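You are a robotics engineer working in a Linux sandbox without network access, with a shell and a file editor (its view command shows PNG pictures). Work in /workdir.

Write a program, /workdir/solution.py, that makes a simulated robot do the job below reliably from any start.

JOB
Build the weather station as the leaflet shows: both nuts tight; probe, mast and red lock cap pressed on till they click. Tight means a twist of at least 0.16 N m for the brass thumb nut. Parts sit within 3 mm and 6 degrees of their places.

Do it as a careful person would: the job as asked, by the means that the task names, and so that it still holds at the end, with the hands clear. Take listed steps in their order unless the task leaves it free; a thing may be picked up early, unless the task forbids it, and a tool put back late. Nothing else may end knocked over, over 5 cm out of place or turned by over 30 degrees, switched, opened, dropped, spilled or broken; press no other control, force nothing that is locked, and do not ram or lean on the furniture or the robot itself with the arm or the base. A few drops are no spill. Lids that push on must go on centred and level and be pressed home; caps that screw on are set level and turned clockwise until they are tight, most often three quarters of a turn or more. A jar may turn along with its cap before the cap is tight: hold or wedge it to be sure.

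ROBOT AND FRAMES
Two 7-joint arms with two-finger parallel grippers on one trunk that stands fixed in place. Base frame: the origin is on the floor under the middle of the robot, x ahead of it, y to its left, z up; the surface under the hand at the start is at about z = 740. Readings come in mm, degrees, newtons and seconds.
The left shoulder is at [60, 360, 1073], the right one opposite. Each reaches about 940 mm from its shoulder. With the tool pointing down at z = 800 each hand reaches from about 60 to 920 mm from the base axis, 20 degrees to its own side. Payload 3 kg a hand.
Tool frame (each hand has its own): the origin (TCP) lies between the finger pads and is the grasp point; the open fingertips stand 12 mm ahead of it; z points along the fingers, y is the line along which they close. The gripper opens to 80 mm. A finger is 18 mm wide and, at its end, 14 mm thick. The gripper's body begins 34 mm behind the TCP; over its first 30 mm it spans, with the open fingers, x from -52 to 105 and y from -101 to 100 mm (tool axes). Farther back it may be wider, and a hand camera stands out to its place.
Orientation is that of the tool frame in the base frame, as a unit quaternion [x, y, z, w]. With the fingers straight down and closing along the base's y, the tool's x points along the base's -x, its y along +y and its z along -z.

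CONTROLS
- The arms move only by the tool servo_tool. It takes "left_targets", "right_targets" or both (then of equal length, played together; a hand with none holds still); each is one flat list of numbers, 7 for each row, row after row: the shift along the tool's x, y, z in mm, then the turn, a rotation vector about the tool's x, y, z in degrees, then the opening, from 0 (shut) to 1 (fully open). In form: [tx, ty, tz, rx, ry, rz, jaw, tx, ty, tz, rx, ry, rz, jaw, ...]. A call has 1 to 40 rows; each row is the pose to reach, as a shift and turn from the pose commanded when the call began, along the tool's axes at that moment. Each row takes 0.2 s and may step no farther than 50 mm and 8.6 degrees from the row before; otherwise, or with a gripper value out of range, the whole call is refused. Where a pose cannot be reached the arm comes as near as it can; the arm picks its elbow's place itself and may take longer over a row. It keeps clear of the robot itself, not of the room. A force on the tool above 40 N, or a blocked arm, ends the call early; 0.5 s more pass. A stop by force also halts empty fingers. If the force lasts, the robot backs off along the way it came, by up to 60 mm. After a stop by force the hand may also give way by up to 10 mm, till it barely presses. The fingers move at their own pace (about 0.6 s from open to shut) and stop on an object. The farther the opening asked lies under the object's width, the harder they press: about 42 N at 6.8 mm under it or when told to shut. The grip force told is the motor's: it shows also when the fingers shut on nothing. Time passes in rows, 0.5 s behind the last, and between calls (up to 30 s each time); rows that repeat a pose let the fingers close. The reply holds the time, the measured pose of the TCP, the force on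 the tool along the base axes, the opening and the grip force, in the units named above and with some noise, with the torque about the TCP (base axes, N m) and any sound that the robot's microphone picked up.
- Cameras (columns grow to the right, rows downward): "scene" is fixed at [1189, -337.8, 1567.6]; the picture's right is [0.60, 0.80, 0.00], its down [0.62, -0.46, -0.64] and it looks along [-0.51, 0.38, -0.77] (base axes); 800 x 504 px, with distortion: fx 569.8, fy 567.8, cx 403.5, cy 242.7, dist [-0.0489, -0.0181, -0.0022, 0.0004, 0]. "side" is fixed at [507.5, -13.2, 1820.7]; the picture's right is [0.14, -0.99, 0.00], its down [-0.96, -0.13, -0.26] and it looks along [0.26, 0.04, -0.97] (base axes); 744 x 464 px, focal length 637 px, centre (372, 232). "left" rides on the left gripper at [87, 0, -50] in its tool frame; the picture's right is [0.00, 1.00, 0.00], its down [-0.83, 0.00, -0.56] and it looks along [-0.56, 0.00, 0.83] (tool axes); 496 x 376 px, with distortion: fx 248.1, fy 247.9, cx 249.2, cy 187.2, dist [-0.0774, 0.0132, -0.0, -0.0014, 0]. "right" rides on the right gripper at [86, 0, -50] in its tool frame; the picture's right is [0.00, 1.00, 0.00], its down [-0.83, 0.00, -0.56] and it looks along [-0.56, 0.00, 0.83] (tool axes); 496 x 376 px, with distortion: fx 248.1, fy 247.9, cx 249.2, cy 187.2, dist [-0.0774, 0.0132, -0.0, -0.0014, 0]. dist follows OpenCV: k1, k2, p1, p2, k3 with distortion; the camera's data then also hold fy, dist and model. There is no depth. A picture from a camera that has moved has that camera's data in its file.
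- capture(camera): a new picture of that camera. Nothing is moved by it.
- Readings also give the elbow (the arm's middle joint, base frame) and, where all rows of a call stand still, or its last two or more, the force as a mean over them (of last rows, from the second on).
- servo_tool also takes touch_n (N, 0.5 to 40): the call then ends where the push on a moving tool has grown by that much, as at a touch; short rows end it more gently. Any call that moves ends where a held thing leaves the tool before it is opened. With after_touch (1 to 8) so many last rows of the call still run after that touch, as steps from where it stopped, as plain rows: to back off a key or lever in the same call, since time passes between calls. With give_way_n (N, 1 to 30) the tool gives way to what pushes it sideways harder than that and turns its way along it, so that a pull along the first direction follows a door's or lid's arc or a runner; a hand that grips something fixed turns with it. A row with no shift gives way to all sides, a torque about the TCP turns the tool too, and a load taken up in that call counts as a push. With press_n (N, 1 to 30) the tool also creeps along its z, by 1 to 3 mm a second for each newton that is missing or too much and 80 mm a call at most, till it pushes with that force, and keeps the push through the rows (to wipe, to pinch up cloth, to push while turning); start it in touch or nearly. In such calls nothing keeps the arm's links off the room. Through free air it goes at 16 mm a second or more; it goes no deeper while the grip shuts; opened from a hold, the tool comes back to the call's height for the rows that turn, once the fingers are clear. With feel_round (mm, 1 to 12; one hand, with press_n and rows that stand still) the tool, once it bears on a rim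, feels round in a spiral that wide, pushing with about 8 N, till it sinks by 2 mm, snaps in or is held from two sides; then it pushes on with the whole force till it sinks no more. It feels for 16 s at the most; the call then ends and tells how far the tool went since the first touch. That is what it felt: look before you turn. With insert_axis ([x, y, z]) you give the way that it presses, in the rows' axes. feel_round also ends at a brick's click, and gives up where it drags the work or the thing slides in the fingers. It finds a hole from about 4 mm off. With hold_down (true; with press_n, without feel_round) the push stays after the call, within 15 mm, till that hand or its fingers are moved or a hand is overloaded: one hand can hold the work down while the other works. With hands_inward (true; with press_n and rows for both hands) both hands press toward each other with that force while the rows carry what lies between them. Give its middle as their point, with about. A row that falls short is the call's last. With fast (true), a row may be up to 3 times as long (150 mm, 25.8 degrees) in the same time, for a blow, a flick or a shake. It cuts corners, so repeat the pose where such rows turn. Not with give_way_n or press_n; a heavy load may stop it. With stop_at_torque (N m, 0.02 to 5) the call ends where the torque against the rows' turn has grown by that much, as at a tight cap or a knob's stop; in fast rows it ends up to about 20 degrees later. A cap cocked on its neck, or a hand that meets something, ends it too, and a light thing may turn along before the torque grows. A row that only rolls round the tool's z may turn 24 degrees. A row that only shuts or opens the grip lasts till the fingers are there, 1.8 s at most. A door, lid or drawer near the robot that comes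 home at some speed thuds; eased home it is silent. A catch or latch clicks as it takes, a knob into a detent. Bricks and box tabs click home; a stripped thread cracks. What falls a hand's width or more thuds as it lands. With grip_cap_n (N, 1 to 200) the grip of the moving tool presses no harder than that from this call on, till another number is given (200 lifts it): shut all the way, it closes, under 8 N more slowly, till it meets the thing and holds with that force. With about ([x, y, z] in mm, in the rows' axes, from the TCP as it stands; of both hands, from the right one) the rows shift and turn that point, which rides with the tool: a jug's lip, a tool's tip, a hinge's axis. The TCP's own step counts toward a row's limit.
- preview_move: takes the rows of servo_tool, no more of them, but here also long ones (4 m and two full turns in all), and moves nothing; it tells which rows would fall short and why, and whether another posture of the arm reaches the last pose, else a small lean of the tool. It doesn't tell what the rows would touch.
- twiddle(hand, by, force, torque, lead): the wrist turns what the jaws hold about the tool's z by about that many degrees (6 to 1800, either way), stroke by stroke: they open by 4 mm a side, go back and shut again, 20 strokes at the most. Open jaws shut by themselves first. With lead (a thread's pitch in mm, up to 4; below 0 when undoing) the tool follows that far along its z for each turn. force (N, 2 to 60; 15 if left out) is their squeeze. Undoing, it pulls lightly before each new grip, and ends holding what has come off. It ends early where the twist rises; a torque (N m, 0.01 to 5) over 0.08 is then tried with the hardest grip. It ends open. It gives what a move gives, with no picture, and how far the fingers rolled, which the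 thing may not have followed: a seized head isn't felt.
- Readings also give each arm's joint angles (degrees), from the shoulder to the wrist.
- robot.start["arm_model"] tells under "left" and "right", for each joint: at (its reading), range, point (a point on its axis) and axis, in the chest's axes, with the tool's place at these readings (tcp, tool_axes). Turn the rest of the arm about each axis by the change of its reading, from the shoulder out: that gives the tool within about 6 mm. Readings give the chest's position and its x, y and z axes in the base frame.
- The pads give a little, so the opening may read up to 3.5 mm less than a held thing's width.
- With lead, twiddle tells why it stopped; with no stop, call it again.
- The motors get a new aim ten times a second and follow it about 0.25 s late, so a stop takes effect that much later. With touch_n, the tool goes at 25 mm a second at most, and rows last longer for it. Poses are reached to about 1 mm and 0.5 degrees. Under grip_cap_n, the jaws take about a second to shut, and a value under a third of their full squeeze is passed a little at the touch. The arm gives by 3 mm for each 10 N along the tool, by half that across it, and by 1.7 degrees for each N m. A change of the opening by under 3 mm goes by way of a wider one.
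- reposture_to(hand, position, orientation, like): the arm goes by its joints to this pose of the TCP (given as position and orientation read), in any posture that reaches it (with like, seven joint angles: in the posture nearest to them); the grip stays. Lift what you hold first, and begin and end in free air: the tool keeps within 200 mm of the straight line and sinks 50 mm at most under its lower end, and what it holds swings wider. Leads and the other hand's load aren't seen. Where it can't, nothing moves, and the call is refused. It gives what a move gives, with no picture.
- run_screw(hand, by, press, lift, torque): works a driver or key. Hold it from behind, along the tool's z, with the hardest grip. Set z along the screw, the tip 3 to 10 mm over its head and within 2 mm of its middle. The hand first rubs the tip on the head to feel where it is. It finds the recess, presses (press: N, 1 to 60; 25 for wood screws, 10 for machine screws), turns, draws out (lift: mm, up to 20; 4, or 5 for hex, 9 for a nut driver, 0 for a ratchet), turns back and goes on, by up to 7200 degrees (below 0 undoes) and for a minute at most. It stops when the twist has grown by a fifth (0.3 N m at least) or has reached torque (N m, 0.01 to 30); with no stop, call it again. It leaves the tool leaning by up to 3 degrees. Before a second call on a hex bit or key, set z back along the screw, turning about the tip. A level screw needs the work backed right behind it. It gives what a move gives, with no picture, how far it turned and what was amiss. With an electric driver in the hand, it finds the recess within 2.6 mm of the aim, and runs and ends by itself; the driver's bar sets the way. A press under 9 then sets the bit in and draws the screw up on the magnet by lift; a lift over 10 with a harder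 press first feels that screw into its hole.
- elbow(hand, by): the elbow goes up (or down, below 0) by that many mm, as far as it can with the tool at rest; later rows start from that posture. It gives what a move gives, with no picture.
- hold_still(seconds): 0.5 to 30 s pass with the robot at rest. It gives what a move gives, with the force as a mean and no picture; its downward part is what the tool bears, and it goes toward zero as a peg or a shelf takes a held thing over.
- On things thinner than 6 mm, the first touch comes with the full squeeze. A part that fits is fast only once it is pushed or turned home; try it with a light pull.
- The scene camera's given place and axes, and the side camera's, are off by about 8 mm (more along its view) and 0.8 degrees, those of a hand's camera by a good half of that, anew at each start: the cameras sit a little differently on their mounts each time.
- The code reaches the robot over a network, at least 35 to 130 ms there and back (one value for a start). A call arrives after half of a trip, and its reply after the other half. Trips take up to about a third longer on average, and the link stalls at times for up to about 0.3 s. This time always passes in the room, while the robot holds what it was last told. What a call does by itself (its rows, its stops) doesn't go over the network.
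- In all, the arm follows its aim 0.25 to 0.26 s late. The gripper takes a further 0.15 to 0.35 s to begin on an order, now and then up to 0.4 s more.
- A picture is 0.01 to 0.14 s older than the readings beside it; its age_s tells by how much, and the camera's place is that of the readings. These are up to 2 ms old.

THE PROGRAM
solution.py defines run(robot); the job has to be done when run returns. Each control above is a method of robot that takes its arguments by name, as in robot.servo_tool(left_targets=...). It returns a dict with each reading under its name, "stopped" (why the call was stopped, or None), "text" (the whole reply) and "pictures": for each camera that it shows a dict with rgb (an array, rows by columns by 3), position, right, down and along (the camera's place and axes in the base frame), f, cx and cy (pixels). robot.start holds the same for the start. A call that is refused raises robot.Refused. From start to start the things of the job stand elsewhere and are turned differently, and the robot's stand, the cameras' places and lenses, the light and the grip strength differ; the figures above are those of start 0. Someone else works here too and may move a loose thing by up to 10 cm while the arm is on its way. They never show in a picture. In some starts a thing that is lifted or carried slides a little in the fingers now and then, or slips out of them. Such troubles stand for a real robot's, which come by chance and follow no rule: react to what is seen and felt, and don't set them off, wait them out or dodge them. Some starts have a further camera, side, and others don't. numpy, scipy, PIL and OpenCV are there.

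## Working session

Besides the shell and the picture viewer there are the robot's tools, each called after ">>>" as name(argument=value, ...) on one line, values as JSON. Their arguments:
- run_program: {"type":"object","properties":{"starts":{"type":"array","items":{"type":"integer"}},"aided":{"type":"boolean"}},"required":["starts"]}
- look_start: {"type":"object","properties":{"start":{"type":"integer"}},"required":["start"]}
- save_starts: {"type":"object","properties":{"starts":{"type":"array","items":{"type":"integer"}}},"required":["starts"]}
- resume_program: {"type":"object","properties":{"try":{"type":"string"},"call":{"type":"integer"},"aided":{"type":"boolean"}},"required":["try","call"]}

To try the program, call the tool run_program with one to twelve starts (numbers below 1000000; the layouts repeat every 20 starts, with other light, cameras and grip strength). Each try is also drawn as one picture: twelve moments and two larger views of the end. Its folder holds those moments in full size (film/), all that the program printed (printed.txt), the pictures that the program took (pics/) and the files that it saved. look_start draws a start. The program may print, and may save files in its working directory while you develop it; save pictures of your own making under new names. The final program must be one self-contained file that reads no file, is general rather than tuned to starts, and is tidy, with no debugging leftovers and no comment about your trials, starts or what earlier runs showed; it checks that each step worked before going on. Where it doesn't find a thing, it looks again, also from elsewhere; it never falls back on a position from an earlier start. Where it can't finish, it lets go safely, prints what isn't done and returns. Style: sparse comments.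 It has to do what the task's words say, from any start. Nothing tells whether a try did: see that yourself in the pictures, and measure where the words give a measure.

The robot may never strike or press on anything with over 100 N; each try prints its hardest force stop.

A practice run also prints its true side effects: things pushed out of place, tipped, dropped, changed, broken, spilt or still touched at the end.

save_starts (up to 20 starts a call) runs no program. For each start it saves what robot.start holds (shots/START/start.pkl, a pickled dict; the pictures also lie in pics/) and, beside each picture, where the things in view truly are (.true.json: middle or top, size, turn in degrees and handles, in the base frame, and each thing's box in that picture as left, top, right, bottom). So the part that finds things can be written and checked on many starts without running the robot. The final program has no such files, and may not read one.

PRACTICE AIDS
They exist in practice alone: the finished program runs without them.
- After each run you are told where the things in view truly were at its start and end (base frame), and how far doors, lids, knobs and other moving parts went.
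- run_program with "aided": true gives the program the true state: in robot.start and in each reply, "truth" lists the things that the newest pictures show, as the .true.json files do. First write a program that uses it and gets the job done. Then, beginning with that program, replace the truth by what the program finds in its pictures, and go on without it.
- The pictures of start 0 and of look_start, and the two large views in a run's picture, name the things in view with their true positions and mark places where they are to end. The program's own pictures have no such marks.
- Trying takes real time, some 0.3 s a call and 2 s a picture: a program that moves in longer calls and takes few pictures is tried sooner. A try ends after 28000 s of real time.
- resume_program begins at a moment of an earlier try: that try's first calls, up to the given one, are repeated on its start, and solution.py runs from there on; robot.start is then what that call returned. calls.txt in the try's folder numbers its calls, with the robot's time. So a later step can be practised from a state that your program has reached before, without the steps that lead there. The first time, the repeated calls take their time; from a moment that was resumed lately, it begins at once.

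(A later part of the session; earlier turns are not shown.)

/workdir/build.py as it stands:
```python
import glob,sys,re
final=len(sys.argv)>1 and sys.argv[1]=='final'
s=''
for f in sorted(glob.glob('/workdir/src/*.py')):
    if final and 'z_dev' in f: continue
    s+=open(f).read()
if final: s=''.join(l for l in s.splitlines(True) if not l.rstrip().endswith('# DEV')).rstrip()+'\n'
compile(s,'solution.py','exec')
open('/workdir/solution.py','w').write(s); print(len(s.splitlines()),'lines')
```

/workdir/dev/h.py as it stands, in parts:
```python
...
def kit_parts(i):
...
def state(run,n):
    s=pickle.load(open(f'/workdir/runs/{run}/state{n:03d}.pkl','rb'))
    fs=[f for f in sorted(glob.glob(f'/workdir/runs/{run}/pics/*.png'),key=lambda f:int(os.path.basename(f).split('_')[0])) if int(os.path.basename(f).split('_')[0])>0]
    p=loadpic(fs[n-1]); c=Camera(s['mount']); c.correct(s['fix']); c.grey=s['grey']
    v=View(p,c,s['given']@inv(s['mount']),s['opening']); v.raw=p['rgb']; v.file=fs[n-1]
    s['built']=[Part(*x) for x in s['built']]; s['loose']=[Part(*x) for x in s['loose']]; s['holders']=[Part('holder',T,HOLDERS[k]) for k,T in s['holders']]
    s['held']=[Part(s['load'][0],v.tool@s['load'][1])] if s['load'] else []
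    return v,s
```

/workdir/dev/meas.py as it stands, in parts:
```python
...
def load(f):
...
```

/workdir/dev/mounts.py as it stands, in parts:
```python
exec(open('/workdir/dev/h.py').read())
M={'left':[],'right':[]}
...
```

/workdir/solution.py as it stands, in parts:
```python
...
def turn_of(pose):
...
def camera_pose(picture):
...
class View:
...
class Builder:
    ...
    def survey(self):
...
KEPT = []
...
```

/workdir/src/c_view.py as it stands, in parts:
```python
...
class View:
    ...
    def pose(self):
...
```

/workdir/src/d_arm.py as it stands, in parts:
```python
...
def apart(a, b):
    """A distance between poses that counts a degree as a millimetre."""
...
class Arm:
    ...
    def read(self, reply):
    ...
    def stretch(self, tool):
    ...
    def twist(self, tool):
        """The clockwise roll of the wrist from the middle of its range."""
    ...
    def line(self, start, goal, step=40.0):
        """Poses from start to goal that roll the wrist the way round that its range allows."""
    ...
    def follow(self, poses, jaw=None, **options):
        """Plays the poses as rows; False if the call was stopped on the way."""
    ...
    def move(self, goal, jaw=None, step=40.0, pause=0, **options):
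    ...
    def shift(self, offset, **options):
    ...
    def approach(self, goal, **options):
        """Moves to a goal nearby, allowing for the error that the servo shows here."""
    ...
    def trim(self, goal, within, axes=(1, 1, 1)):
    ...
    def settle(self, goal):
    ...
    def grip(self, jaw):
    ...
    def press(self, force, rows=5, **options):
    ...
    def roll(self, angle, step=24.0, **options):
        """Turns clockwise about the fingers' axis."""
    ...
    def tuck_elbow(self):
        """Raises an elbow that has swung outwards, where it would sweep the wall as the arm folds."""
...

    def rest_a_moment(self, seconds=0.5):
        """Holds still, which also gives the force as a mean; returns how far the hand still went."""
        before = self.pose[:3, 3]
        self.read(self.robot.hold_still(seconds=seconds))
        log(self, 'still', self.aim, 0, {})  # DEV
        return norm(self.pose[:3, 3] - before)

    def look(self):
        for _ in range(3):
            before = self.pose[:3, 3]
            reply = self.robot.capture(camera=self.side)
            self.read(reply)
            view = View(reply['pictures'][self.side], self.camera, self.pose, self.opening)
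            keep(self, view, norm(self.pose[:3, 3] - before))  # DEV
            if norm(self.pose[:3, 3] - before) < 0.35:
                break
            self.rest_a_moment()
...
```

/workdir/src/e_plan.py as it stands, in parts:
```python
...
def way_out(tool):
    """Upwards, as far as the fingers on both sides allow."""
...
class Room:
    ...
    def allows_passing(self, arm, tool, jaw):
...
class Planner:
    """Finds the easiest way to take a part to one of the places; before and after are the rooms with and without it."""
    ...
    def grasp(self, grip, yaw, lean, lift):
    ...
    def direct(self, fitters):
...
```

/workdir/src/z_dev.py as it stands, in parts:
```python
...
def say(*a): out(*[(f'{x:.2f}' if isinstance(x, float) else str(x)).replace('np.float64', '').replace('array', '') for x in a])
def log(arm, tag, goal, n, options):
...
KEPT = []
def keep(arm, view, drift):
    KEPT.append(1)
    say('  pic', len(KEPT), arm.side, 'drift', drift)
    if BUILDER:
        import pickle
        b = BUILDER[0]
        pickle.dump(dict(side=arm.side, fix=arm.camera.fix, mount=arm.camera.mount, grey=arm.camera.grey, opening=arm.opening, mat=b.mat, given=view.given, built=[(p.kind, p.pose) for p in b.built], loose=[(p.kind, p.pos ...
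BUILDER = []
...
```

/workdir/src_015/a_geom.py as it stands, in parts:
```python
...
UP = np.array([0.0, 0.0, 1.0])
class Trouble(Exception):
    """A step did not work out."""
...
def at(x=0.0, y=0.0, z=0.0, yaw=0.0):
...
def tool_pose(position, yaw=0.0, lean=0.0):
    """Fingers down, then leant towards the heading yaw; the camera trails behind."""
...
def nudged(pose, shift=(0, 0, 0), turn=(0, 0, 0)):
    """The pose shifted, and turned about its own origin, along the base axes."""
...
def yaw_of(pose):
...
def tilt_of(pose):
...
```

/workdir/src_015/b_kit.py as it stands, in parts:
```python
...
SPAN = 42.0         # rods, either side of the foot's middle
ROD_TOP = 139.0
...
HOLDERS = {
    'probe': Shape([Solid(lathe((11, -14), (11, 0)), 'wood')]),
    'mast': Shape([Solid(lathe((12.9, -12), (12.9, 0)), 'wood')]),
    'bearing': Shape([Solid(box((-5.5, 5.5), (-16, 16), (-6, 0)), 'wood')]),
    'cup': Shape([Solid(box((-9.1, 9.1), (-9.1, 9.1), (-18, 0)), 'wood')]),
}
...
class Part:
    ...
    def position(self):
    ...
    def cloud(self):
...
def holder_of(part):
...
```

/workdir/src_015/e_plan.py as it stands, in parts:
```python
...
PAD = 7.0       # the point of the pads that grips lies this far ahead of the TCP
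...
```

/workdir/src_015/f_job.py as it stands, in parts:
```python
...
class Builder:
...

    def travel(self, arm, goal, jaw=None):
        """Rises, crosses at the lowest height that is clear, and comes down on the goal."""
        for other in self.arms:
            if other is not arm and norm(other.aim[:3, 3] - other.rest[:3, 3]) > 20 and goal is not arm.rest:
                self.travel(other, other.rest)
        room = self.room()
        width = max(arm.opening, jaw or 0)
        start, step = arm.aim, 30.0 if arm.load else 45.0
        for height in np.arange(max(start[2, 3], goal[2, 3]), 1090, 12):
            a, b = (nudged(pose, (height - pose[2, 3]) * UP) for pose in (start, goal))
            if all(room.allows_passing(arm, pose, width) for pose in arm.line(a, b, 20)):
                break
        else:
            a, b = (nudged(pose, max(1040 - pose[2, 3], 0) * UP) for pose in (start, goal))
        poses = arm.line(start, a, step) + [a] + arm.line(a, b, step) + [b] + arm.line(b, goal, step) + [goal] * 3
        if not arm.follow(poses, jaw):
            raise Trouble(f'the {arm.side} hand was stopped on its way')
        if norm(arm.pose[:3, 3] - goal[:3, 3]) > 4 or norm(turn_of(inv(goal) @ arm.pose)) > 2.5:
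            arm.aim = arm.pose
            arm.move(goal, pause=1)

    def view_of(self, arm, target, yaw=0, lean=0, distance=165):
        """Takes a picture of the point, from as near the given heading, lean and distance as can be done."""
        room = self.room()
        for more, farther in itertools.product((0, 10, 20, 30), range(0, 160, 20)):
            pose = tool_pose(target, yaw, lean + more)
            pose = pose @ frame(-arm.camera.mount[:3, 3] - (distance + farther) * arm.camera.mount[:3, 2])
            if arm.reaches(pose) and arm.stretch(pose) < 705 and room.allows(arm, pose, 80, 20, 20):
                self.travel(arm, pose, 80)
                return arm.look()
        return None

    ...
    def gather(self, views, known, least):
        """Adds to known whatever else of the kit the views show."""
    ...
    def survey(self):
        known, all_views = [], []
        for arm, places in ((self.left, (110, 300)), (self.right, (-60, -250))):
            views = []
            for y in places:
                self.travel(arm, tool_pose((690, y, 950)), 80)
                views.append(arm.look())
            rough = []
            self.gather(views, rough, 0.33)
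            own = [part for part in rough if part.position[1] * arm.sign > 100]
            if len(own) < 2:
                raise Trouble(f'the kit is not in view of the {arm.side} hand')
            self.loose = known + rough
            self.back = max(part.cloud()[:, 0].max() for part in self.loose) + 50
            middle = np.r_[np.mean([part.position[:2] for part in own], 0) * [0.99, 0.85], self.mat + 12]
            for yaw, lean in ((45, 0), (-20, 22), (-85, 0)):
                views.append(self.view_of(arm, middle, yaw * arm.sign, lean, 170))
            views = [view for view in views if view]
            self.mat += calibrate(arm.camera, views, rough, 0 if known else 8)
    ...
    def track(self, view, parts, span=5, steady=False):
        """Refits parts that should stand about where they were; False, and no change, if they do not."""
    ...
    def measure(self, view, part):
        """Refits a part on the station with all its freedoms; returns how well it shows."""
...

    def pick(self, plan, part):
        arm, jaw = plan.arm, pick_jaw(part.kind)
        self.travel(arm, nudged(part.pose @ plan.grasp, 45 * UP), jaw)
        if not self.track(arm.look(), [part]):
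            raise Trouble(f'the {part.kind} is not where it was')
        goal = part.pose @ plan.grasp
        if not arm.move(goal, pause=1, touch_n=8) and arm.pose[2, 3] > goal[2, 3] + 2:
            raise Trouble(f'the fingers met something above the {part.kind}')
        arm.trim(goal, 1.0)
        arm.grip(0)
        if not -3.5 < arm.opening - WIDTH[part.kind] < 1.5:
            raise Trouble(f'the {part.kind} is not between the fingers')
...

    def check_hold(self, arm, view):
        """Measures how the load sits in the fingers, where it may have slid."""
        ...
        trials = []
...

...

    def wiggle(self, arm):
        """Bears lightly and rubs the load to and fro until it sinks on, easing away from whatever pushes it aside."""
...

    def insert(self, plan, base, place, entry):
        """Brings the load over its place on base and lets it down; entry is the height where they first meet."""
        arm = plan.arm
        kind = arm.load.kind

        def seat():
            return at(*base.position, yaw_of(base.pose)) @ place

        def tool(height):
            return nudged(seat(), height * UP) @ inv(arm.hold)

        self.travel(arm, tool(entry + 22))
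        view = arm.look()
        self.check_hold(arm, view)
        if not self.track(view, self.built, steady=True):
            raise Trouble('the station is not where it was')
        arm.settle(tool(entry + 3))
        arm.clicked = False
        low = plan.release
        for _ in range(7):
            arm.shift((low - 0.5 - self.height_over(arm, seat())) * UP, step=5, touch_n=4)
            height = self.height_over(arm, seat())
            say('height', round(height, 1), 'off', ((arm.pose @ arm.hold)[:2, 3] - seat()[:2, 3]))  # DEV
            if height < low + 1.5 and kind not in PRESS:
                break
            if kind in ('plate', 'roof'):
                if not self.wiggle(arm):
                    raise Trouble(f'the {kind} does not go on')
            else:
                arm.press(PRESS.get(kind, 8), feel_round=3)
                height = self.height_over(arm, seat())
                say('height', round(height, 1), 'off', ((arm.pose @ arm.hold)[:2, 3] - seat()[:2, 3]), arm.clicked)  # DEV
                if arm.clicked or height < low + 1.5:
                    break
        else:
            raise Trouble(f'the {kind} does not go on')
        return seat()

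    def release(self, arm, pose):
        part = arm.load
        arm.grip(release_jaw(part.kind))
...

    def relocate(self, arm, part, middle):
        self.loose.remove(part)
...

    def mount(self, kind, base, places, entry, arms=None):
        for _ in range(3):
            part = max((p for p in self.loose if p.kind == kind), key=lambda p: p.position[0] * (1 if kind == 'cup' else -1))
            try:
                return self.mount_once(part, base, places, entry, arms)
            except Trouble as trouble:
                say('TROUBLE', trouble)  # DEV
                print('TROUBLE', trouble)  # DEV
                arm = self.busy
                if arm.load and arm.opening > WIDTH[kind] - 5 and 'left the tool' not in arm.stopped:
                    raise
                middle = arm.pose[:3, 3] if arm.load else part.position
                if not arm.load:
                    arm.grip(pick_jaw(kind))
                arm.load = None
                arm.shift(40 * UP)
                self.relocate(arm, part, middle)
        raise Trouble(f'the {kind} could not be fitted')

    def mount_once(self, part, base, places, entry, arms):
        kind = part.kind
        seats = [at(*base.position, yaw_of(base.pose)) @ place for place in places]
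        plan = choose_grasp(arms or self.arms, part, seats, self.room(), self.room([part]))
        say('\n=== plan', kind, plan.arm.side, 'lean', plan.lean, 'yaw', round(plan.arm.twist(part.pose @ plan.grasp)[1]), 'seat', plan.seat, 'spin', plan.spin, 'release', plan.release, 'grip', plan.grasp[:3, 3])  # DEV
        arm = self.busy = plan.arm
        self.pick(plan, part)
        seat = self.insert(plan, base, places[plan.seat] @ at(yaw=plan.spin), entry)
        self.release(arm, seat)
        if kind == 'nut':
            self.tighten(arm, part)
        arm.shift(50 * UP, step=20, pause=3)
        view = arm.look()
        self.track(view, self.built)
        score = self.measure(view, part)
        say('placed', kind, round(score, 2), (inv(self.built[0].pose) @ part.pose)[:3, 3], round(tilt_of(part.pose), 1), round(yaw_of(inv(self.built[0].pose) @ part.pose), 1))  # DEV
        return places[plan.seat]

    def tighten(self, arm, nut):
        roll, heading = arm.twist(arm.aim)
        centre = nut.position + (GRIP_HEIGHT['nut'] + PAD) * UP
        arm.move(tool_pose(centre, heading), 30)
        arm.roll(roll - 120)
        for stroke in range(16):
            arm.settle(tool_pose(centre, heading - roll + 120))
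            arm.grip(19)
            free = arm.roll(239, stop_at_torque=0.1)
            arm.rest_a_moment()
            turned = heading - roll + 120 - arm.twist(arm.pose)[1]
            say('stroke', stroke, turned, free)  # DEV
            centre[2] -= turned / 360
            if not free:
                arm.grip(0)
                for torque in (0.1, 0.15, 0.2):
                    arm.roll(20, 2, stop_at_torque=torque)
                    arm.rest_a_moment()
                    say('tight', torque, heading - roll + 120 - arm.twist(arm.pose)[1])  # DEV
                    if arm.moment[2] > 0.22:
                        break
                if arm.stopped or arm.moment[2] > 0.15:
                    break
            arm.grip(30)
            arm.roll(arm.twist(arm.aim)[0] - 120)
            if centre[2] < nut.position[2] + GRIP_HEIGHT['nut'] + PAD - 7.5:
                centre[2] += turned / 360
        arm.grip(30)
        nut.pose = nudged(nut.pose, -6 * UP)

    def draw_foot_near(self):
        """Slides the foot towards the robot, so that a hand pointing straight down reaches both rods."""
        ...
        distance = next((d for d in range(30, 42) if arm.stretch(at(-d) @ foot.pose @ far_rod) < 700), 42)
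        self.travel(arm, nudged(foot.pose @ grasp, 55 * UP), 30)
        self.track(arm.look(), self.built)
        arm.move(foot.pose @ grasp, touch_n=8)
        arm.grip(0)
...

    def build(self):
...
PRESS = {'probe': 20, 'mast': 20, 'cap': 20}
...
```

```bash
cd /workdir && python3 - <<'E'
import re
s=open('src/f_job.py').read()
def cut(a,b,new):
    global s
    i=s.index(a); j=s.index(b,i); s=s[:i]+new+s[j:]
def sub(a,b):
    global s
    assert a in s,a; s=s.replace(a,b,1)
cut("    def travel(","    def view_of(",'''    def travel(self, arm, goal, jaw=None):
        """Rises, crosses at the lowest height that is clear, and comes down on the goal."""
        room = self.room()
        width = max(arm.opening, jaw or 0)
        arm.tuck_elbow()
        start, step = arm.aim, 30.0 if arm.load else 45.0
        for height in np.arange(max(start[2, 3], goal[2, 3]), 1090, 12):
            a, b = (nudged(pose, (height - pose[2, 3]) * UP) for pose in (start, goal))
            if all(room.allows_passing(arm, pose, width) for pose in arm.line(a, b, 20)):
                break
        else:
            a, b = (nudged(pose, max(1040 - pose[2, 3], 0) * UP) for pose in (start, goal))
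        poses = arm.line(start, a, step) + [a] + arm.line(a, b, step) + [b] + arm.line(b, goal, step) + [goal] * 3
        if not arm.follow(poses, jaw):
            raise Trouble(f'the {arm.side} hand was stopped on its way')

    def make_way_for(self, arm):
        for other in self.arms:
            if other is not arm and apart(other.aim, other.rest) > 20:
                self.travel(other, other.rest)

''')
sub('''                self.travel(arm, pose, 80)
                return arm.look()''','''                self.make_way_for(arm)
                self.travel(arm, pose, 80)
                return arm.look()''')
sub('''            views = []
            for y in places:
                self.travel(arm, tool_pose((690, y, 950)), 80)
                views.append(arm.look())
            rough = []
            self.gather(views, rough, 0.33)
            own = [part for part in rough if part.position[1] * arm.sign > 100]
            if len(own) < 2:
                raise Trouble(f'the kit is not in view of the {arm.side} hand')
''','''            self.make_way_for(arm)
            views, rough = [], []
            for x, y in itertools.product((690, 640), places):
                self.travel(arm, tool_pose((x, y, 950)), 80)
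                views.insert(0, arm.look())
                self.gather(views[:1], rough, 0.33)
                own = [part for part in rough if part.position[1] * arm.sign > 100]
                if len(views) > 1 and len(own) > 2:
                    break
            else:
                raise Trouble(f'the kit is not in view of the {arm.side} hand')
''')
cut("    def pick(","    def check_hold(",'''    def close_on(self, grasp, part):
        arm = grasp.arm
        arm.grip(0)
        if not -3.5 < arm.opening - grasp.width < 1.5:
            raise Trouble(f'the {part.kind} is not between the fingers')
        hold = inv(arm.pose) @ part.pose
        planned = inv(grasp.pose)
        hold[:3, :3], hold[1, 3] = planned[:3, :3], planned[1, 3]
        arm.load, arm.hold = part, hold
        say('hold', hold[:3, 3], 'planned', planned[:3, 3])  # DEV

    def pick(self, grasp, part):
        arm = grasp.arm
        out = way_out(part.pose @ grasp.pose)
        self.make_way_for(arm)
        self.travel(arm, nudged(part.pose @ grasp.pose, 45 * out), grasp.width + OPEN_WIDE)
        if not self.track(arm.look(), [part]):
            raise Trouble(f'the {part.kind} is not where it was')
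        goal = part.pose @ grasp.pose
        if not arm.approach(goal, touch_n=8) and arm.pose[2, 3] > goal[2, 3] + 2:
            raise Trouble(f'the fingers met something above the {part.kind}')
        arm.trim(goal, 1.0)
        self.close_on(grasp, part)
        if not arm.shift(30 * UP, step=10):
            raise Trouble(f'the {part.kind} did not come up')

''')
cut("    def wiggle(","    def relocate(",'''    def insert(self, plan, base, place, entry):
        """Brings the load over its place on base and lets it down; entry is the height where they first meet."""
        arm = plan.put.arm
        kind = arm.load.kind

        def seat():
            return at(*base.position, yaw_of(base.pose)) @ place

        def tool(height):
            return nudged(seat(), height * UP) @ inv(arm.hold)

        def height():
            say('height', round((arm.pose @ arm.hold)[2, 3] - seat()[2, 3], 1), 'off', ((arm.pose @ arm.hold)[:2, 3] - seat()[:2, 3]), arm.clicked)  # DEV
            return (arm.pose @ arm.hold)[2, 3] - seat()[2, 3] - plan.release

        self.travel(arm, tool(entry + 22))
        view = arm.look()
        self.check_hold(arm, view)
        if not self.track(view, self.built, steady=True):
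            raise Trouble('the station is not where it was')
        arm.settle(tool(entry + 3))
        arm.clicked = False
        for _ in range(6):
            arm.shift((-0.5 - height()) * UP, step=5, touch_n=4)
            if height() < 1.5 and kind not in PRESS:
                break
            arm.press(PRESS.get(kind, 8), feel_round=3)
            if height() < 1.5 or arm.clicked:
                break
        else:
            raise Trouble(f'the {kind} does not go on')
        return seat()

    def release(self, grasp, pose):
        arm = grasp.arm
        part = arm.load
        arm.grip(grasp.width + OPEN_SLIGHTLY)
        arm.load = None
        part.pose = pose
        self.loose.remove(part)
        self.built.append(part)

''')
cut("    def mount(","    def tighten(",'''    def mount(self, kind, base, places, entry, arms=None):
        for _ in range(3):
            part = min((p for p in self.loose if p.kind == kind), key=lambda p: norm(p.position - base.position))
            try:
                return self.mount_once(part, base, places, entry, arms)
            except Trouble as trouble:
                say('TROUBLE', trouble)  # DEV
                print('TROUBLE', trouble)  # DEV
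                arm = self.busy
                if arm.load and arm.opening > GRIPS[kind][0].width - 5 and 'left the tool' not in arm.stopped:
                    raise
                middle = arm.pose[:3, 3] if arm.load else part.position
                if not arm.load:
                    arm.grip(GRIPS[kind][0].width + OPEN_WIDE)
                arm.load = None
                arm.shift(40 * UP)
                self.relocate(arm, part, middle)
        raise Trouble(f'the {kind} could not be fitted')

    def mount_once(self, part, base, places, entry, arms):
        kind = part.kind
        origin = at(*base.position, yaw_of(base.pose))
        say('\\n=== plan', kind, part.position)  # DEV
        planner = Planner(self.arms, part, [origin @ place for place in places], self.room(), self.room([part]))
        plan = planner.direct(arms or self.arms)
        if not plan:
            raise Trouble(f'no way to grip the {kind}')
        arm = self.busy = plan.take.arm
        self.pick(plan.take, part)
        place = inv(origin) @ plan.place
        seat = self.insert(plan, base, place, entry)
        self.release(plan.put, seat)
        if kind == 'nut':
            self.tighten(arm, part)
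        arm.shift(50 * UP, step=20, pause=3)
        view = arm.look()
        self.track(view, self.built)
        score = self.measure(view, part)
        say('placed', kind, round(score, 2), (inv(self.built[0].pose) @ part.pose)[:3, 3], round(tilt_of(part.pose), 1), round(yaw_of(inv(self.built[0].pose) @ part.pose), 1))  # DEV
        return min(places, key=lambda other: norm(other[:3, 3] - place[:3, 3]))

''')
cut("    def tighten(","    def draw_foot_near(",'''    def tighten(self, arm, nut):
        centre = nut.position + (GRIPS['nut'][0].pose[2, 3] + PAD) * UP
        first = tool_pose(centre) @ at(yaw=-120 - arm.twist(tool_pose(centre)))
        sunk = 0.0
        for stroke in range(16):
            arm.move(nudged(first, (arm.aim[2, 3] - first[2, 3]) * UP), 30) if stroke == 0 else arm.roll(-120 - arm.twist(arm.aim))
            arm.settle(nudged(first, -min(sunk, 6.5) * UP))
            arm.grip(19)
            free = arm.roll(239, stop_at_torque=0.1)
            arm.rest_a_moment()
            turned = arm.twist(arm.pose) + 120
            say('stroke', stroke, turned, free)  # DEV
            sunk += turned / 360
            if not free:
                arm.grip(0)
                for torque in (0.1, 0.1, 0.1):
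                    arm.roll(20, 2, stop_at_torque=torque)
                    arm.rest_a_moment()
                    say('tight', torque, arm.twist(arm.pose) + 120)  # DEV
                    if arm.moment[2] > 0.22:
                        break
                if arm.stopped or arm.moment[2] > 0.15:
                    break
            arm.grip(30)
        arm.grip(30)
        nut.pose = nudged(nut.pose, -6 * UP)

''')
sub("        self.travel(arm, nudged(foot.pose @ grasp, 55 * UP), 30)","        self.make_way_for(arm)\n        self.travel(arm, nudged(foot.pose @ grasp, 55 * UP), 30)")
sub("        arm.move(foot.pose @ grasp, touch_n=8)","        arm.approach(foot.pose @ grasp, touch_n=8)")
open('src/f_job.py','w').write(s)
E
cat > dev/t9.py <<'E'
from h import *
class R: pass
i=int(sys.argv[1]); r=R(); r.start=start(i); b=Builder(r); P=kit_parts(i); b.mat=749
b.built=[P[0]]; b.loose=P[1:]; b.holders=[holder_of(p) for p in P if p.kind in HOLDERS]; b.back=max(p.cloud()[:,0].max() for p in P)+50
foot=P[0]; arm=b.left; far_rod=tool_pose((SPAN,0,ROD_TOP),90)
d=next((d for d in range(30,42) if arm.stretch(at(-d)@foot.pose@far_rod)<700),42); foot.pose=at(-d)@foot.pose; print(d,foot.position)
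def mount(kind,base,places,entry,arms=None):
    t=time.time()
    part=min((p for p in b.loose if p.kind==kind),key=lambda p:norm(p.position-base.position))
    o=at(*base.position,yaw_of(base.pose))
    plan=Planner(b.arms,part,[o@p for p in places],b.room(),b.room([part])).direct(arms or b.arms)
    A=plan.take.arm; g=plan.take.pose; seat=plan.place
    hd=lambda T:round(np.degrees(np.arctan2(-T[0,1],T[1,1])))
    say('    ',kind,part.position,'head',hd(part.pose@g),hd(seat@g),'twist',round(A.twist(part.pose@g)),round(A.twist(seat@g)),'stretch',round(A.stretch(part.pose@g)),round(A.stretch(seat@g)),round(time.time()-t,1))
    part.pose=seat; b.loose.remove(part); b.built.append(part); return min(places,key=lambda q:norm((o@q-seat)[:3,3]))
b.mount=mount; b.survey=b.draw_foot_near=lambda:0; b.travel=lambda *a:0
b.build()
E
cd dev; timeout 250 python3 -u t9.py 6
```

```text
30 [757.16  51.7  749.  ]
direct right lean 38 lift 0 yaw 75 90 release 0 cost 34.54
     probe [840.78 -73.9  763.  ] head -16 -1 twist 98 93 stretch 666 638 15.00
direct left lean 0 lift 0 yaw 0 0 release 54 cost 7.78
     plate [759.08 227.01 749.  ] head -91 -91 twist 35 22 stretch 632 678 0.30
direct left lean 6 lift 1.50 yaw 0 0 release 33 cost 44.89
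     plate [849.08 226.03 749.  ] head -91 -91 twist 38 24 stretch 717 668 0.30
direct left lean 0 lift 0 yaw 0 0 release 21 cost 7.68
     plate [669.09 228.   749.  ] head -91 -91 twist 33 22 stretch 545 675 0.20
direct left lean 0 lift 0 yaw 0 0 release 3 cost 8.67
     plate [760.89 392.   749.  ] head -91 -91 twist 48 22 stretch 622 675 0.10
direct left lean 0 lift 0 yaw 0 0 release 0 cost 8.70
     plate [670.9  392.99 749.  ] head -91 -91 twist 49 22 stretch 534 674 0.10
direct left lean 0 lift 0 yaw 0 0 release 0 cost 26.03
     roof [850.89 391.02 749.  ] head -91 -91 twist 48 22 stretch 711 674 0.10
direct left lean 0 lift 0 yaw 90 60 release 0 cost 3.27
     nut [666.78  18.02 749.  ] head -1 -31 twist -74 -35 stretch 617 659 0.50
direct left lean 0 lift 0 yaw 90 45 release 0 cost 3.08
     nut [667.55  88.01 749.  ] head -1 -46 twist -68 -26 stretch 587 692 0.40
direct right lean 12 lift 4.50 yaw 120 135 release 0 cost 16.01
     mast [ 840.07 -138.9   761.  ] head 29 44 twist 30 30 stretch 686 680 0.60
direct right lean 12 lift 4.50 yaw 135 120 release 0 cost 16.94
     bearing [760.79 -73.02 755.  ] head 44 44 twist 20 30 stretch 640 681 0.90
direct right lean 12 lift 1.50 yaw 120 120 release 0 cost 10.65
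     hub [ 754.96 -147.96  749.  ] head 29 29 twist 31 46 stretch 609 681 0.40
direct right lean 12 lift 1.50 yaw 180 180 release 0 cost 22.75
     cup [ 753.86 -247.96  767.  ] head 89 89 twist -41 -17 stretch 615 695 0.10
direct right lean 12 lift 1.50 yaw 180 180 release 0 cost 29.17
     cup [ 838.86 -248.89  767.  ] head 89 -31 twist -42 110 stretch 698 698 0.10
direct right lean -12 lift 1.50 yaw 180 180 release 0 cost 36.87
     cup [ 668.87 -247.02  767.  ] head 89 -151 twist -29 -134 stretch 546 699 0.10
direct left lean 0 lift 1.50 yaw 15 30 release 0 cost 5.02
     cap [665.52 -96.98 749.  ] head -76 -46 twist -6 -23 stretch 677 681 1.50
```

```bash
cd /workdir && cat > dev/x_drops.py <<'E'

def _drops(self):
    import pickle
    self.survey(); self.draw_foot_near()
    foot = self.built[0]
    rng = np.random.default_rng(int(abs(self.left.robot.start['left_position'][0]) * 10))
    O = at(*foot.position, yaw_of(foot.pose))
    jobs = [('cup', at(z=186), 10)] * 3 + [('hub', at(z=174), 21), ('cap', at(z=187), 9), ('bearing', at(z=167), 28), ('mast', at(z=126), 10), ('probe', at(z=28), 12),
            ('nut', at(42, 0, 133), 6), ('nut', at(-42, 0, 133), 6)] + [('plate', at(z=98), 41)] * 4
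    n = 0
    for kind, place, entry in jobs:
        part = min((p for p in self.loose if p.kind == kind), key=lambda p: norm(p.position - foot.position))
        say('\n=== plan', kind, part.position)
        try:
            plan = Planner(self.arms, part, [O @ place], self.room(), self.room([part])).direct(self.arms)
            if not plan: raise Trouble('no plan')
            arm = plan.take.arm
            self.pick(plan.take, part)
            goal = nudged(plan.place, (entry + 22) * UP) @ inv(arm.hold)
            a = nudged(arm.aim, (max(goal[2, 3], 925) - arm.aim[2, 3]) * UP); b = nudged(goal, (a[2, 3] - goal[2, 3]) * UP)
            poses = arm.line(arm.aim, a, 30) + arm.line(a, b, 30)
            k = int(rng.integers(1, len(poses) - (0 if kind == 'plate' else 1)))
            rows = []
            for i, pose in enumerate(poses[:k + 3]):
                r = inv(arm.aim) @ pose
                rows += [*r[:3, 3], *turn_of(r), 0 if i < k - 2 else min(1, (plan.take.width + 25) / 80)]
            arm.read(arm.robot.servo_tool(**{arm.side + '_targets': rows})); arm.aim = poses[:k + 3][-1]; arm.jaw = 80
            spot = poses[k][:3, 3]
            arm.load = None; self.loose.remove(part)
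            arm.rest_a_moment(2)
            first = len(KEPT) + 1
            for yaw in (0, -70, 50):
                self.view_of(arm, np.r_[spot[:2], self.mat], yaw * arm.sign, 0, 230)
            r = arm.robot.capture(camera='scene')
            pickle.dump(dict(kind=kind, spot=spot, pics=list(range(first, len(KEPT) + 1)), truth=arm.reply.get('truth'), scene=r.get('truth'), origin=part.pose), open(f'drop{n:02d}.pkl', 'wb')); n += 1
            say('DROP', kind, spot)
        except Trouble as t:
            say('TROUBLE', t)
            for arm in self.arms:
                arm.load = None; arm.grip(60); arm.shift(40 * UP)
            if part in self.loose: self.loose.remove(part)
Builder.build = _drops
E
python3 build.py && cat dev/x_drops.py >> solution.py && python3 - <<'E'
s=open('/workdir/dev/h.py').read()
s=s.replace("if int(os.path.basename(f).split('_')[0])>0]","if int(os.path.basename(f).split('_')[0])>0 and 'scene' not in f and 'side' not in f]")
open('/workdir/dev/h.py','w').write(s)
E
```

```text
1323 lines
```

>>> run_program(starts=[0,3,4,6,7,9], aided=true)

```text
start 0: the program crashed; ended at 6 s after 3 calls; force stops 0; side effects: none; picture: runs/016_start0/film.png
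truly, at the start (base frame, mm): station foot middle [789.0, 39.0, 818.0], turned -90.0 degrees; louvre plate middle [668.0, 213.0, 757.0], turned -90.0 degrees; louvre plate middle [758.0, 214.0, 757.0], turned -90.0 degrees; louvre plate middle [848.0, 214.0, 757.0], turned -90.0 degrees; louvre plate middle [667.0, 378.0, 757.0], turned -90.0 degrees; louvre plate middle [757.0, 379.0, 757.0], turned -90.0 degrees; shield roof middle [847.0, 379.0, 755.0], turned -90.0 degrees; rotor bearing middle [765.0, -86.0, 758.0], turned -90.0 degrees; rotor hub middle [761.0, -161.0, 755.0], turned -90.0 degrees; wind cup middle [679.0, -291.0, 773.0], turned -90.0 degrees; wind cup middle [764.0, -291.0, 773.0], turned -90.0 degrees; wind cup middle [849.0, -290.0, 773.0], turned -90.0 degrees; humidity probe middle [845.0, -86.0, 779.0], turned -90.0 degrees; brass thumb nut middle [669.0, 73.0, 755.0], turned -90.0 degrees; brass thumb nut middle [669.0, 3.0, 755.0], turned -90.0 degrees; rotor mast middle [845.0, -151.0, 791.0], turned -90.0 degrees
truly, at the end (base frame, mm): station foot middle [789.0, 39.0, 818.0], turned -90.0 degrees; louvre plate middle [668.0, 213.0, 757.0], turned -90.0 degrees; louvre plate middle [758.0, 214.0, 757.0], turned -90.0 degrees; louvre plate middle [848.0, 214.0, 757.0], turned -90.0 degrees; louvre plate middle [667.0, 378.0, 757.0], turned -90.0 degrees; louvre plate middle [757.0, 379.0, 757.0], turned -90.0 degrees; shield roof middle [847.0, 379.0, 755.0], turned -90.0 degrees; rotor bearing middle [765.0, -86.0, 758.0], turned -90.0 degrees; rotor hub middle [761.0, -161.0, 755.0], turned -90.0 degrees; wind cup middle [679.0, -291.0, 773.0], turned -90.0 degrees; wind cup middle [764.0, -291.0, 773.0], turned -90.0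 degrees; wind cup middle [849.0, -290.0, 773.0], turned -90.0 degrees; humidity probe middle [845.0, -86.0, 779.0], turned -90.0 degrees; brass thumb nut middle [669.0, 73.0, 755.0], turned -90.0 degrees; brass thumb nut middle [669.0, 3.0, 755.0], turned -90.0 degrees; rotor mast middle [845.0, -151.0, 791.0], turned -90.0 degrees
Traceback (most recent call last):
  File "solution.py", line 1289, in run
    builder.build()
    ~~~~~~~~~~~~~^^
  File "solution.py", line 1327, in _drops
    self.survey(); self.draw_foot_near()
    ~~~~~~~~~~~^^
  File "solution.py", line 1001, in survey
    views.insert(0, arm.look())
                    ~~~~~~~~^^
  File "solution.py", line 772, in look
    self.read(reply)
    ~~~~~~~~~^^^^^^^
  File "solution.py", line 656, in read
    self.pose = frame(reply[self.side + '_position'])
                      ~~~~~^^^^^^^^^^^^^^^^^^^^^^^^^
KeyError: 'left_position'

start 3: the program crashed; ended at 7 s after 3 calls; force stops 0; side effects: none; picture: runs/016_start3/film.png
truly, at the start (base frame, mm): station foot middle [784.0, 49.0, 818.0], turned -91.0 degrees; louvre plate middle [666.0, 225.0, 757.0], turned -91.0 degrees; louvre plate middle [756.0, 224.0, 757.0], turned -91.0 degrees; louvre plate middle [846.0, 223.0, 757.0], turned -91.0 degrees; louvre plate middle [668.0, 390.0, 757.0], turned -91.0 degrees; louvre plate middle [758.0, 389.0, 757.0], turned -91.0 degrees; shield roof middle [848.0, 388.0, 755.0], turned -91.0 degrees; rotor bearing middle [757.0, -76.0, 758.0], turned -91.0 degrees; rotor hub middle [751.0, -151.0, 755.0], turned -91.0 degrees; wind cup middle [668.0, -279.0, 773.0], turned -91.0 degrees; wind cup middle [753.0, -280.0, 773.0], turned -91.0 degrees; wind cup middle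 [838.0, -281.0, 773.0], turned -91.0 degrees; humidity probe middle [837.0, -77.0, 779.0], turned -91.0 degrees; brass thumb nut middle [664.0, 85.0, 755.0], turned -91.0 degrees; brass thumb nut middle [663.0, 15.0, 755.0], turned -91.0 degrees; rotor mast middle [836.0, -142.0, 791.0], turned -91.0 degrees
truly, at the end (base frame, mm): station foot middle [784.0, 49.0, 818.0], turned -91.0 degrees; louvre plate middle [666.0, 225.0, 757.0], turned -91.0 degrees; louvre plate middle [756.0, 224.0, 757.0], turned -91.0 degrees; louvre plate middle [846.0, 223.0, 757.0], turned -91.0 degrees; louvre plate middle [668.0, 390.0, 757.0], turned -91.0 degrees; louvre plate middle [758.0, 389.0, 757.0], turned -91.0 degrees; shield roof middle [848.0, 388.0, 755.0], turned -91.0 degrees; rotor bearing middle [757.0, -76.0, 758.0], turned -91.0 degrees; rotor hub middle [751.0, -151.0, 755.0], turned -91.0 degrees; wind cup middle [668.0, -279.0, 773.0], turned -91.0 degrees; wind cup middle [753.0, -280.0, 773.0], turned -91.0 degrees; wind cup middle [838.0, -281.0, 773.0], turned -91.0 degrees; humidity probe middle [837.0, -77.0, 779.0], turned -91.0 degrees; brass thumb nut middle [664.0, 85.0, 755.0], turned -91.0 degrees; brass thumb nut middle [663.0, 15.0, 755.0], turned -91.0 degrees; rotor mast middle [836.0, -142.0, 791.0], turned -91.0 degrees
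Traceback (most recent call last):
  File "solution.py", line 1289, in run
    builder.build()
    ~~~~~~~~~~~~~^^
  File "solution.py", line 1327, in _drops
    self.survey(); self.draw_foot_near()
    ~~~~~~~~~~~^^
  File "solution.py", line 1001, in survey
    views.insert(0, arm.look())
                    ~~~~~~~~^^
  File "solution.py", line 772, in look
    self.read(reply)
    ~~~~~~~~~^^^^^^^
  File "solution.py", line 656, in read
    self.pose = frame(reply[self.side + '_position'])
                      ~~~~~^^^^^^^^^^^^^^^^^^^^^^^^^
KeyError: 'left_position'

start 4: the program crashed; ended at 7 s after 3 calls; force stops 0; side effects: none; picture: runs/016_start4/film.png
truly, at the start (base frame, mm): station foot middle [785.0, 40.0, 818.0], turned -90.0 degrees; louvre plate middle [665.0, 215.0, 757.0], turned -90.0 degrees; louvre plate middle [755.0, 215.0, 757.0], turned -90.0 degrees; louvre plate middle [845.0, 215.0, 757.0], turned -90.0 degrees; louvre plate middle [665.0, 380.0, 757.0], turned -90.0 degrees; louvre plate middle [755.0, 380.0, 757.0], turned -90.0 degrees; shield roof middle [845.0, 380.0, 755.0], turned -90.0 degrees; rotor bearing middle [760.0, -85.0, 758.0], turned -90.0 degrees; rotor hub middle [755.0, -160.0, 755.0], turned -90.0 degrees; wind cup middle [673.0, -289.0, 773.0], turned -90.0 degrees; wind cup middle [758.0, -289.0, 773.0], turned -90.0 degrees; wind cup middle [843.0, -289.0, 773.0], turned -90.0 degrees; humidity probe middle [840.0, -85.0, 779.0], turned -90.0 degrees; brass thumb nut middle [665.0, 75.0, 755.0], turned -90.0 degrees; brass thumb nut middle [665.0, 5.0, 755.0], turned -90.0 degrees; rotor mast middle [840.0, -150.0, 791.0], turned -90.0 degrees
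truly, at the end (base frame, mm): station foot middle [785.0, 40.0, 818.0], turned -90.0 degrees; louvre plate middle [665.0, 215.0, 757.0], turned -90.0 degrees; louvre plate middle [755.0, 215.0, 757.0], turned -90.0 degrees; louvre plate middle [845.0, 215.0, 757.0], turned -90.0 degrees; louvre plate middle [665.0, 380.0, 757.0], turned -90.0 degrees; louvre plate middle [755.0, 380.0, 757.0], turned -90.0 degrees; shield roof middle [845.0, 380.0, 755.0], turned -90.0 degrees; rotor bearing middle [760.0, -85.0, 758.0], turned -90.0 degrees; rotor hub middle [755.0, -160.0, 755.0], turned -90.0 degrees; wind cup middle [673.0, -289.0, 773.0], turned -90.0 degrees; wind cup middle [758.0, -289.0, 773.0], turned -90.0 degrees; wind cup middle [843.0, -289.0, 773.0], turned -90.0 degrees; humidity probe middle [840.0, -85.0, 779.0], turned -90.0 degrees; brass thumb nut middle [665.0, 75.0, 755.0], turned -90.0 degrees; brass thumb nut middle [665.0, 5.0, 755.0], turned -90.0 degrees; rotor mast middle [840.0, -150.0, 791.0], turned -90.0 degrees
Traceback (most recent call last):
  File "solution.py", line 1289, in run
    builder.build()
    ~~~~~~~~~~~~~^^
  File "solution.py", line 1327, in _drops
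    self.survey(); self.draw_foot_near()
    ~~~~~~~~~~~^^
  File "solution.py", line 1001, in survey
    views.insert(0, arm.look())
                    ~~~~~~~~^^
  File "solution.py", line 772, in look
    self.read(reply)
    ~~~~~~~~~^^^^^^^
  File "solution.py", line 656, in read
    self.pose = frame(reply[self.side + '_position'])
                      ~~~~~^^^^^^^^^^^^^^^^^^^^^^^^^
KeyError: 'left_position'

start 6: the program crashed; ended at 7 s after 3 calls; force stops 0; side effects: none; picture: runs/016_start6/film.png
truly, at the start (base frame, mm): station foot middle [787.0, 52.0, 818.0], turned -91.0 degrees; louvre plate middle [669.0, 228.0, 757.0], turned -91.0 degrees; louvre plate middle [759.0, 227.0, 757.0], turned -91.0 degrees; louvre plate middle [849.0, 226.0, 757.0], turned -91.0 degrees; louvre plate middle [671.0, 393.0, 757.0], turned -91.0 degrees; louvre plate middle [761.0, 392.0, 757.0], turned -91.0 degrees; shield roof middle [851.0, 391.0, 755.0], turned -91.0 degrees; rotor bearing middle [761.0, -73.0, 758.0], turned -91.0 degrees; rotor hub middle [755.0, -148.0, 755.0], turned -91.0 degrees; wind cup middle [671.0, -276.0, 773.0], turned -91.0 degrees; wind cup middle [756.0, -277.0, 773.0], turned -91.0 degrees; wind cup middle [841.0, -278.0, 773.0], turned -91.0 degrees; humidity probe middle [841.0, -74.0, 779.0], turned -91.0 degrees; brass thumb nut middle [667.0, 88.0, 755.0], turned -91.0 degrees; brass thumb nut middle [667.0, 18.0, 755.0], turned -91.0 degrees; rotor mast middle [840.0, -139.0, 791.0], turned -91.0 degrees
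truly, at the end (base frame, mm): station foot middle [787.0, 52.0, 818.0], turned -91.0 degrees; louvre plate middle [669.0, 228.0, 757.0], turned -91.0 degrees; louvre plate middle [759.0, 227.0, 757.0], turned -91.0 degrees; louvre plate middle [849.0, 226.0, 757.0], turned -91.0 degrees; louvre plate middle [671.0, 393.0, 757.0], turned -91.0 degrees; louvre plate middle [761.0, 392.0, 757.0], turned -91.0 degrees; shield roof middle [851.0, 391.0, 755.0], turned -91.0 degrees; rotor bearing middle [761.0, -73.0, 758.0], turned -91.0 degrees; rotor hub middle [755.0, -148.0, 755.0], turned -91.0 degrees; wind cup middle [671.0, -276.0, 773.0], turned -91.0 degrees; wind cup middle [756.0, -277.0, 773.0], turned -91.0 degrees; wind cup middle [841.0, -278.0, 773.0], turned -91.0 degrees; humidity probe middle [841.0, -74.0, 779.0], turned -91.0 degrees; brass thumb nut middle [667.0, 88.0, 755.0], turned -91.0 degrees; brass thumb nut middle [667.0, 18.0, 755.0], turned -91.0 degrees; rotor mast middle [840.0, -139.0, 791.0], turned -91.0 degrees
Traceback (most recent call last):
  File "solution.py", line 1289, in run
    builder.build()
    ~~~~~~~~~~~~~^^
  File "solution.py", line 1327, in _drops
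    self.survey(); self.draw_foot_near()
    ~~~~~~~~~~~^^
  File "solution.py", line 1001, in survey
    views.insert(0, arm.look())
                    ~~~~~~~~^^
  File "solution.py", line 772, in look
    self.read(reply)
    ~~~~~~~~~^^^^^^^
  File "solution.py", line 656, in read
    self.pose = frame(reply[self.side + '_position'])
                      ~~~~~^^^^^^^^^^^^^^^^^^^^^^^^^
KeyError: 'left_position'

start 7: the program crashed; ended at 6 s after 3 calls; force stops 0; side effects: none; picture: runs/016_start7/film.png
truly, at the start (base frame, mm): station foot middle [785.0, 40.0, 818.0], turned -90.0 degrees; louvre plate middle [665.0, 215.0, 757.0], turned -90.0 degrees; louvre plate middle [755.0, 215.0, 757.0], turned -90.0 degrees; louvre plate middle [845.0, 215.0, 757.0], turned -90.0 degrees; louvre plate middle [665.0, 380.0, 757.0], turned -90.0 degrees; louvre plate middle [755.0, 380.0, 757.0], turned -90.0 degrees; shield roof middle [845.0, 380.0, 755.0], turned -90.0 degrees; rotor bearing middle [760.0, -85.0, 758.0], turned -90.0 degrees; rotor hub middle [755.0, -160.0, 755.0], turned -90.0 degrees; wind cup middle [673.0, -289.0, 773.0], turned -90.0 degrees; wind cup middle [758.0, -289.0, 773.0], turned -90.0 degrees; wind cup middle [843.0, -289.0, 773.0], turned -90.0 degrees; humidity probe middle [840.0, -85.0, 779.0], turned -90.0 degrees; brass thumb nut middle [665.0, 75.0, 755.0], turned -90.0 degrees; brass thumb nut middle [665.0, 5.0, 755.0], turned -90.0 degrees; rotor mast middle [840.0, -150.0, 791.0], turned -90.0 degrees
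truly, at the end (base frame, mm): station foot middle [785.0, 40.0, 818.0], turned -90.0 degrees; louvre plate middle [665.0, 215.0, 757.0], turned -90.0 degrees; louvre plate middle [755.0, 215.0, 757.0], turned -90.0 degrees; louvre plate middle [845.0, 215.0, 757.0], turned -90.0 degrees; louvre plate middle [665.0, 380.0, 757.0], turned -90.0 degrees; louvre plate middle [755.0, 380.0, 757.0], turned -90.0 degrees; shield roof middle [845.0, 380.0, 755.0], turned -90.0 degrees; rotor bearing middle [760.0, -85.0, 758.0], turned -90.0 degrees; rotor hub middle [755.0, -160.0, 755.0], turned -90.0 degrees; wind cup middle [673.0, -289.0, 773.0], turned -90.0 degrees; wind cup middle [758.0, -289.0, 773.0], turned -90.0 degrees; wind cup middle [843.0, -289.0, 773.0], turned -90.0 degrees; humidity probe middle [840.0, -85.0, 779.0], turned -90.0 degrees; brass thumb nut middle [665.0, 75.0, 755.0], turned -90.0 degrees; brass thumb nut middle [665.0, 5.0, 755.0], turned -90.0 degrees; rotor mast middle [840.0, -150.0, 791.0], turned -90.0 degrees
Traceback (most recent call last):
  File "solution.py", line 1289, in run
    builder.build()
    ~~~~~~~~~~~~~^^
  File "solution.py", line 1327, in _drops
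    self.survey(); self.draw_foot_near()
    ~~~~~~~~~~~^^
  File "solution.py", line 1001, in survey
    views.insert(0, arm.look())
                    ~~~~~~~~^^
  File "solution.py", line 772, in look
    self.read(reply)
    ~~~~~~~~~^^^^^^^
  File "solution.py", line 656, in read
    self.pose = frame(reply[self.side + '_position'])
                      ~~~~~^^^^^^^^^^^^^^^^^^^^^^^^^
KeyError: 'left_position'

start 9: the program crashed; ended at 6 s after 3 calls; force stops 0; side effects: none; picture: runs/016_start9/film.png
truly, at the start (base frame, mm): station foot middle [785.0, 40.0, 818.0], turned -90.0 degrees; louvre plate middle [665.0, 215.0, 757.0], turned -90.0 degrees; louvre plate middle [755.0, 215.0, 757.0], turned -90.0 degrees; louvre plate middle [845.0, 215.0, 757.0], turned -90.0 degrees; louvre plate middle [665.0, 380.0, 757.0], turned -90.0 degrees; louvre plate middle [755.0, 380.0, 757.0], turned -90.0 degrees; shield roof middle [845.0, 380.0, 755.0], turned -90.0 degrees; rotor bearing middle [760.0, -85.0, 758.0], turned -90.0 degrees; rotor hub middle [755.0, -160.0, 755.0], turned -90.0 degrees; wind cup middle [673.0, -289.0, 773.0], turned -90.0 degrees; wind cup middle [758.0, -289.0, 773.0], turned -90.0 degrees; wind cup middle [843.0, -289.0, 773.0], turned -90.0 degrees; humidity probe middle [840.0, -85.0, 779.0], turned -90.0 degrees; brass thumb nut middle [665.0, 75.0, 755.0], turned -90.0 degrees; brass thumb nut middle [665.0, 5.0, 755.0], turned -90.0 degrees; rotor mast middle [840.0, -150.0, 791.0], turned -90.0 degrees
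truly, at the end (base frame, mm): station foot middle [785.0, 40.0, 818.0], turned -90.0 degrees; louvre plate middle [665.0, 215.0, 757.0], turned -90.0 degrees; louvre plate middle [755.0, 215.0, 757.0], turned -90.0 degrees; louvre plate middle [845.0, 215.0, 757.0], turned -90.0 degrees; louvre plate middle [665.0, 380.0, 757.0], turned -90.0 degrees; louvre plate middle [755.0, 380.0, 757.0], turned -90.0 degrees; shield roof middle [845.0, 380.0, 755.0], turned -90.0 degrees; rotor bearing middle [760.0, -85.0, 758.0], turned -90.0 degrees; rotor hub middle [755.0, -160.0, 755.0], turned -90.0 degrees; wind cup middle [673.0, -289.0, 773.0], turned -90.0 degrees; wind cup middle [758.0, -289.0, 773.0], turned -90.0 degrees; wind cup middle [843.0, -289.0, 773.0], turned -90.0 degrees; humidity probe middle [840.0, -85.0, 779.0], turned -90.0 degrees; brass thumb nut middle [665.0, 75.0, 755.0], turned -90.0 degrees; brass thumb nut middle [665.0, 5.0, 755.0], turned -90.0 degrees; rotor mast middle [840.0, -150.0, 791.0], turned -90.0 degrees
Traceback (most recent call last):
  File "solution.py", line 1289, in run
    builder.build()
    ~~~~~~~~~~~~~^^
  File "solution.py", line 1327, in _drops
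    self.survey(); self.draw_foot_near()
    ~~~~~~~~~~~^^
  File "solution.py", line 1001, in survey
    views.insert(0, arm.look())
                    ~~~~~~~~^^
  File "solution.py", line 772, in look
    self.read(reply)
    ~~~~~~~~~^^^^^^^
  File "solution.py", line 656, in read
    self.pose = frame(reply[self.side + '_position'])
                      ~~~~~^^^^^^^^^^^^^^^^^^^^^^^^^
KeyError: 'left_position'
```

```bash
cd /workdir && python3 - <<'E'
s=open('src/d_arm.py').read()
i=s.index("    def rest_a_moment(")
s=s[:i]+'''    def rest_a_moment(self, seconds=0.5):
        """Holds still, which also gives the force as a mean."""
        self.read(self.robot.hold_still(seconds=seconds))
        log(self, 'still', self.aim, 0, {})  # DEV

    def look(self):
        for _ in range(3):
            reply = self.robot.capture(camera=self.side)
            picture = reply['pictures'][self.side]
            view = View(picture, self.camera, self.pose, self.opening)
            keep(self, view, apart(view.given, camera_pose(picture)), reply)  # DEV
            if apart(view.given, camera_pose(picture)) < 2.5:
                break
            self.rest_a_moment()
        return view
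'''
open('src/d_arm.py','w').write(s)
s=open('src/z_dev.py').read()
s=s.replace("def keep(arm, view, drift):","def keep(arm, view, drift, reply):").replace("pickle.dump(dict(side","pickle.dump(dict(truth=reply.get('truth'), side")
open('src/z_dev.py','w').write(s)
E
python3 build.py && cat dev/x_drops.py >> solution.py; python3 -m pyflakes solution.py 2>&1 | head
```

```text
1320 lines
python3.13: No module named pyflakes
```

>>> run_program(starts=[3], aided=true)

```text
start 3: the program ran to its end; ended at 586 s after 261 calls; force stops 0; side effects: none; picture: runs/017_start3/film.png
truly, at the start (base frame, mm): station foot middle [784.0, 49.0, 818.0], turned -91.0 degrees; louvre plate middle [666.0, 225.0, 757.0], turned -91.0 degrees; louvre plate middle [756.0, 224.0, 757.0], turned -91.0 degrees; louvre plate middle [846.0, 223.0, 757.0], turned -91.0 degrees; louvre plate middle [668.0, 390.0, 757.0], turned -91.0 degrees; louvre plate middle [758.0, 389.0, 757.0], turned -91.0 degrees; shield roof middle [848.0, 388.0, 755.0], turned -91.0 degrees; rotor bearing middle [757.0, -76.0, 758.0], turned -91.0 degrees; rotor hub middle [751.0, -151.0, 755.0], turned -91.0 degrees; wind cup middle [668.0, -279.0, 773.0], turned -91.0 degrees; wind cup middle [753.0, -280.0, 773.0], turned -91.0 degrees; wind cup middle [838.0, -281.0, 773.0], turned -91.0 degrees; humidity probe middle [837.0, -77.0, 779.0], turned -91.0 degrees; brass thumb nut middle [664.0, 85.0, 755.0], turned -91.0 degrees; brass thumb nut middle [663.0, 15.0, 755.0], turned -91.0 degrees; rotor mast middle [836.0, -142.0, 791.0], turned -91.0 degrees
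truly, at the end (base frame, mm): station foot middle [755.0, 50.0, 818.0], turned -91.0 degrees; louvre plate middle [666.0, 226.0, 757.0], turned -91.0 degrees; louvre plate middle [758.0, 226.0, 757.0], turned -91.0 degrees; louvre plate middle [847.0, 224.0, 757.0], turned -91.0 degrees; louvre plate middle [668.0, 390.0, 757.0], turned -91.0 degrees; louvre plate middle [754.0, 180.0, 771.0], turned -91.0 degrees; shield roof middle [848.0, 388.0, 755.0], turned -91.0 degrees; rotor bearing middle [760.0, -52.0, 752.0], turned 104.0 degrees; rotor hub middle [751.0, -150.0, 755.0], turned -91.0 degrees; wind cup middle [737.0, -354.0, 754.0], turned 106.0 degrees; wind cup middle [824.0, -91.0, 758.0], turned -84.0 degrees; wind cup middle [903.0, -263.0, 756.0], turned -76.0 degrees; humidity probe middle [854.0, -4.0, 757.0], turned 95.0 degrees; brass thumb nut middle [682.0, 70.0, 755.0], turned -91.0 degrees; brass thumb nut middle [663.0, 14.0, 755.0], turned -91.0 degrees; rotor mast middle [803.0, -72.0, 760.0], turned -125.0 degrees
```

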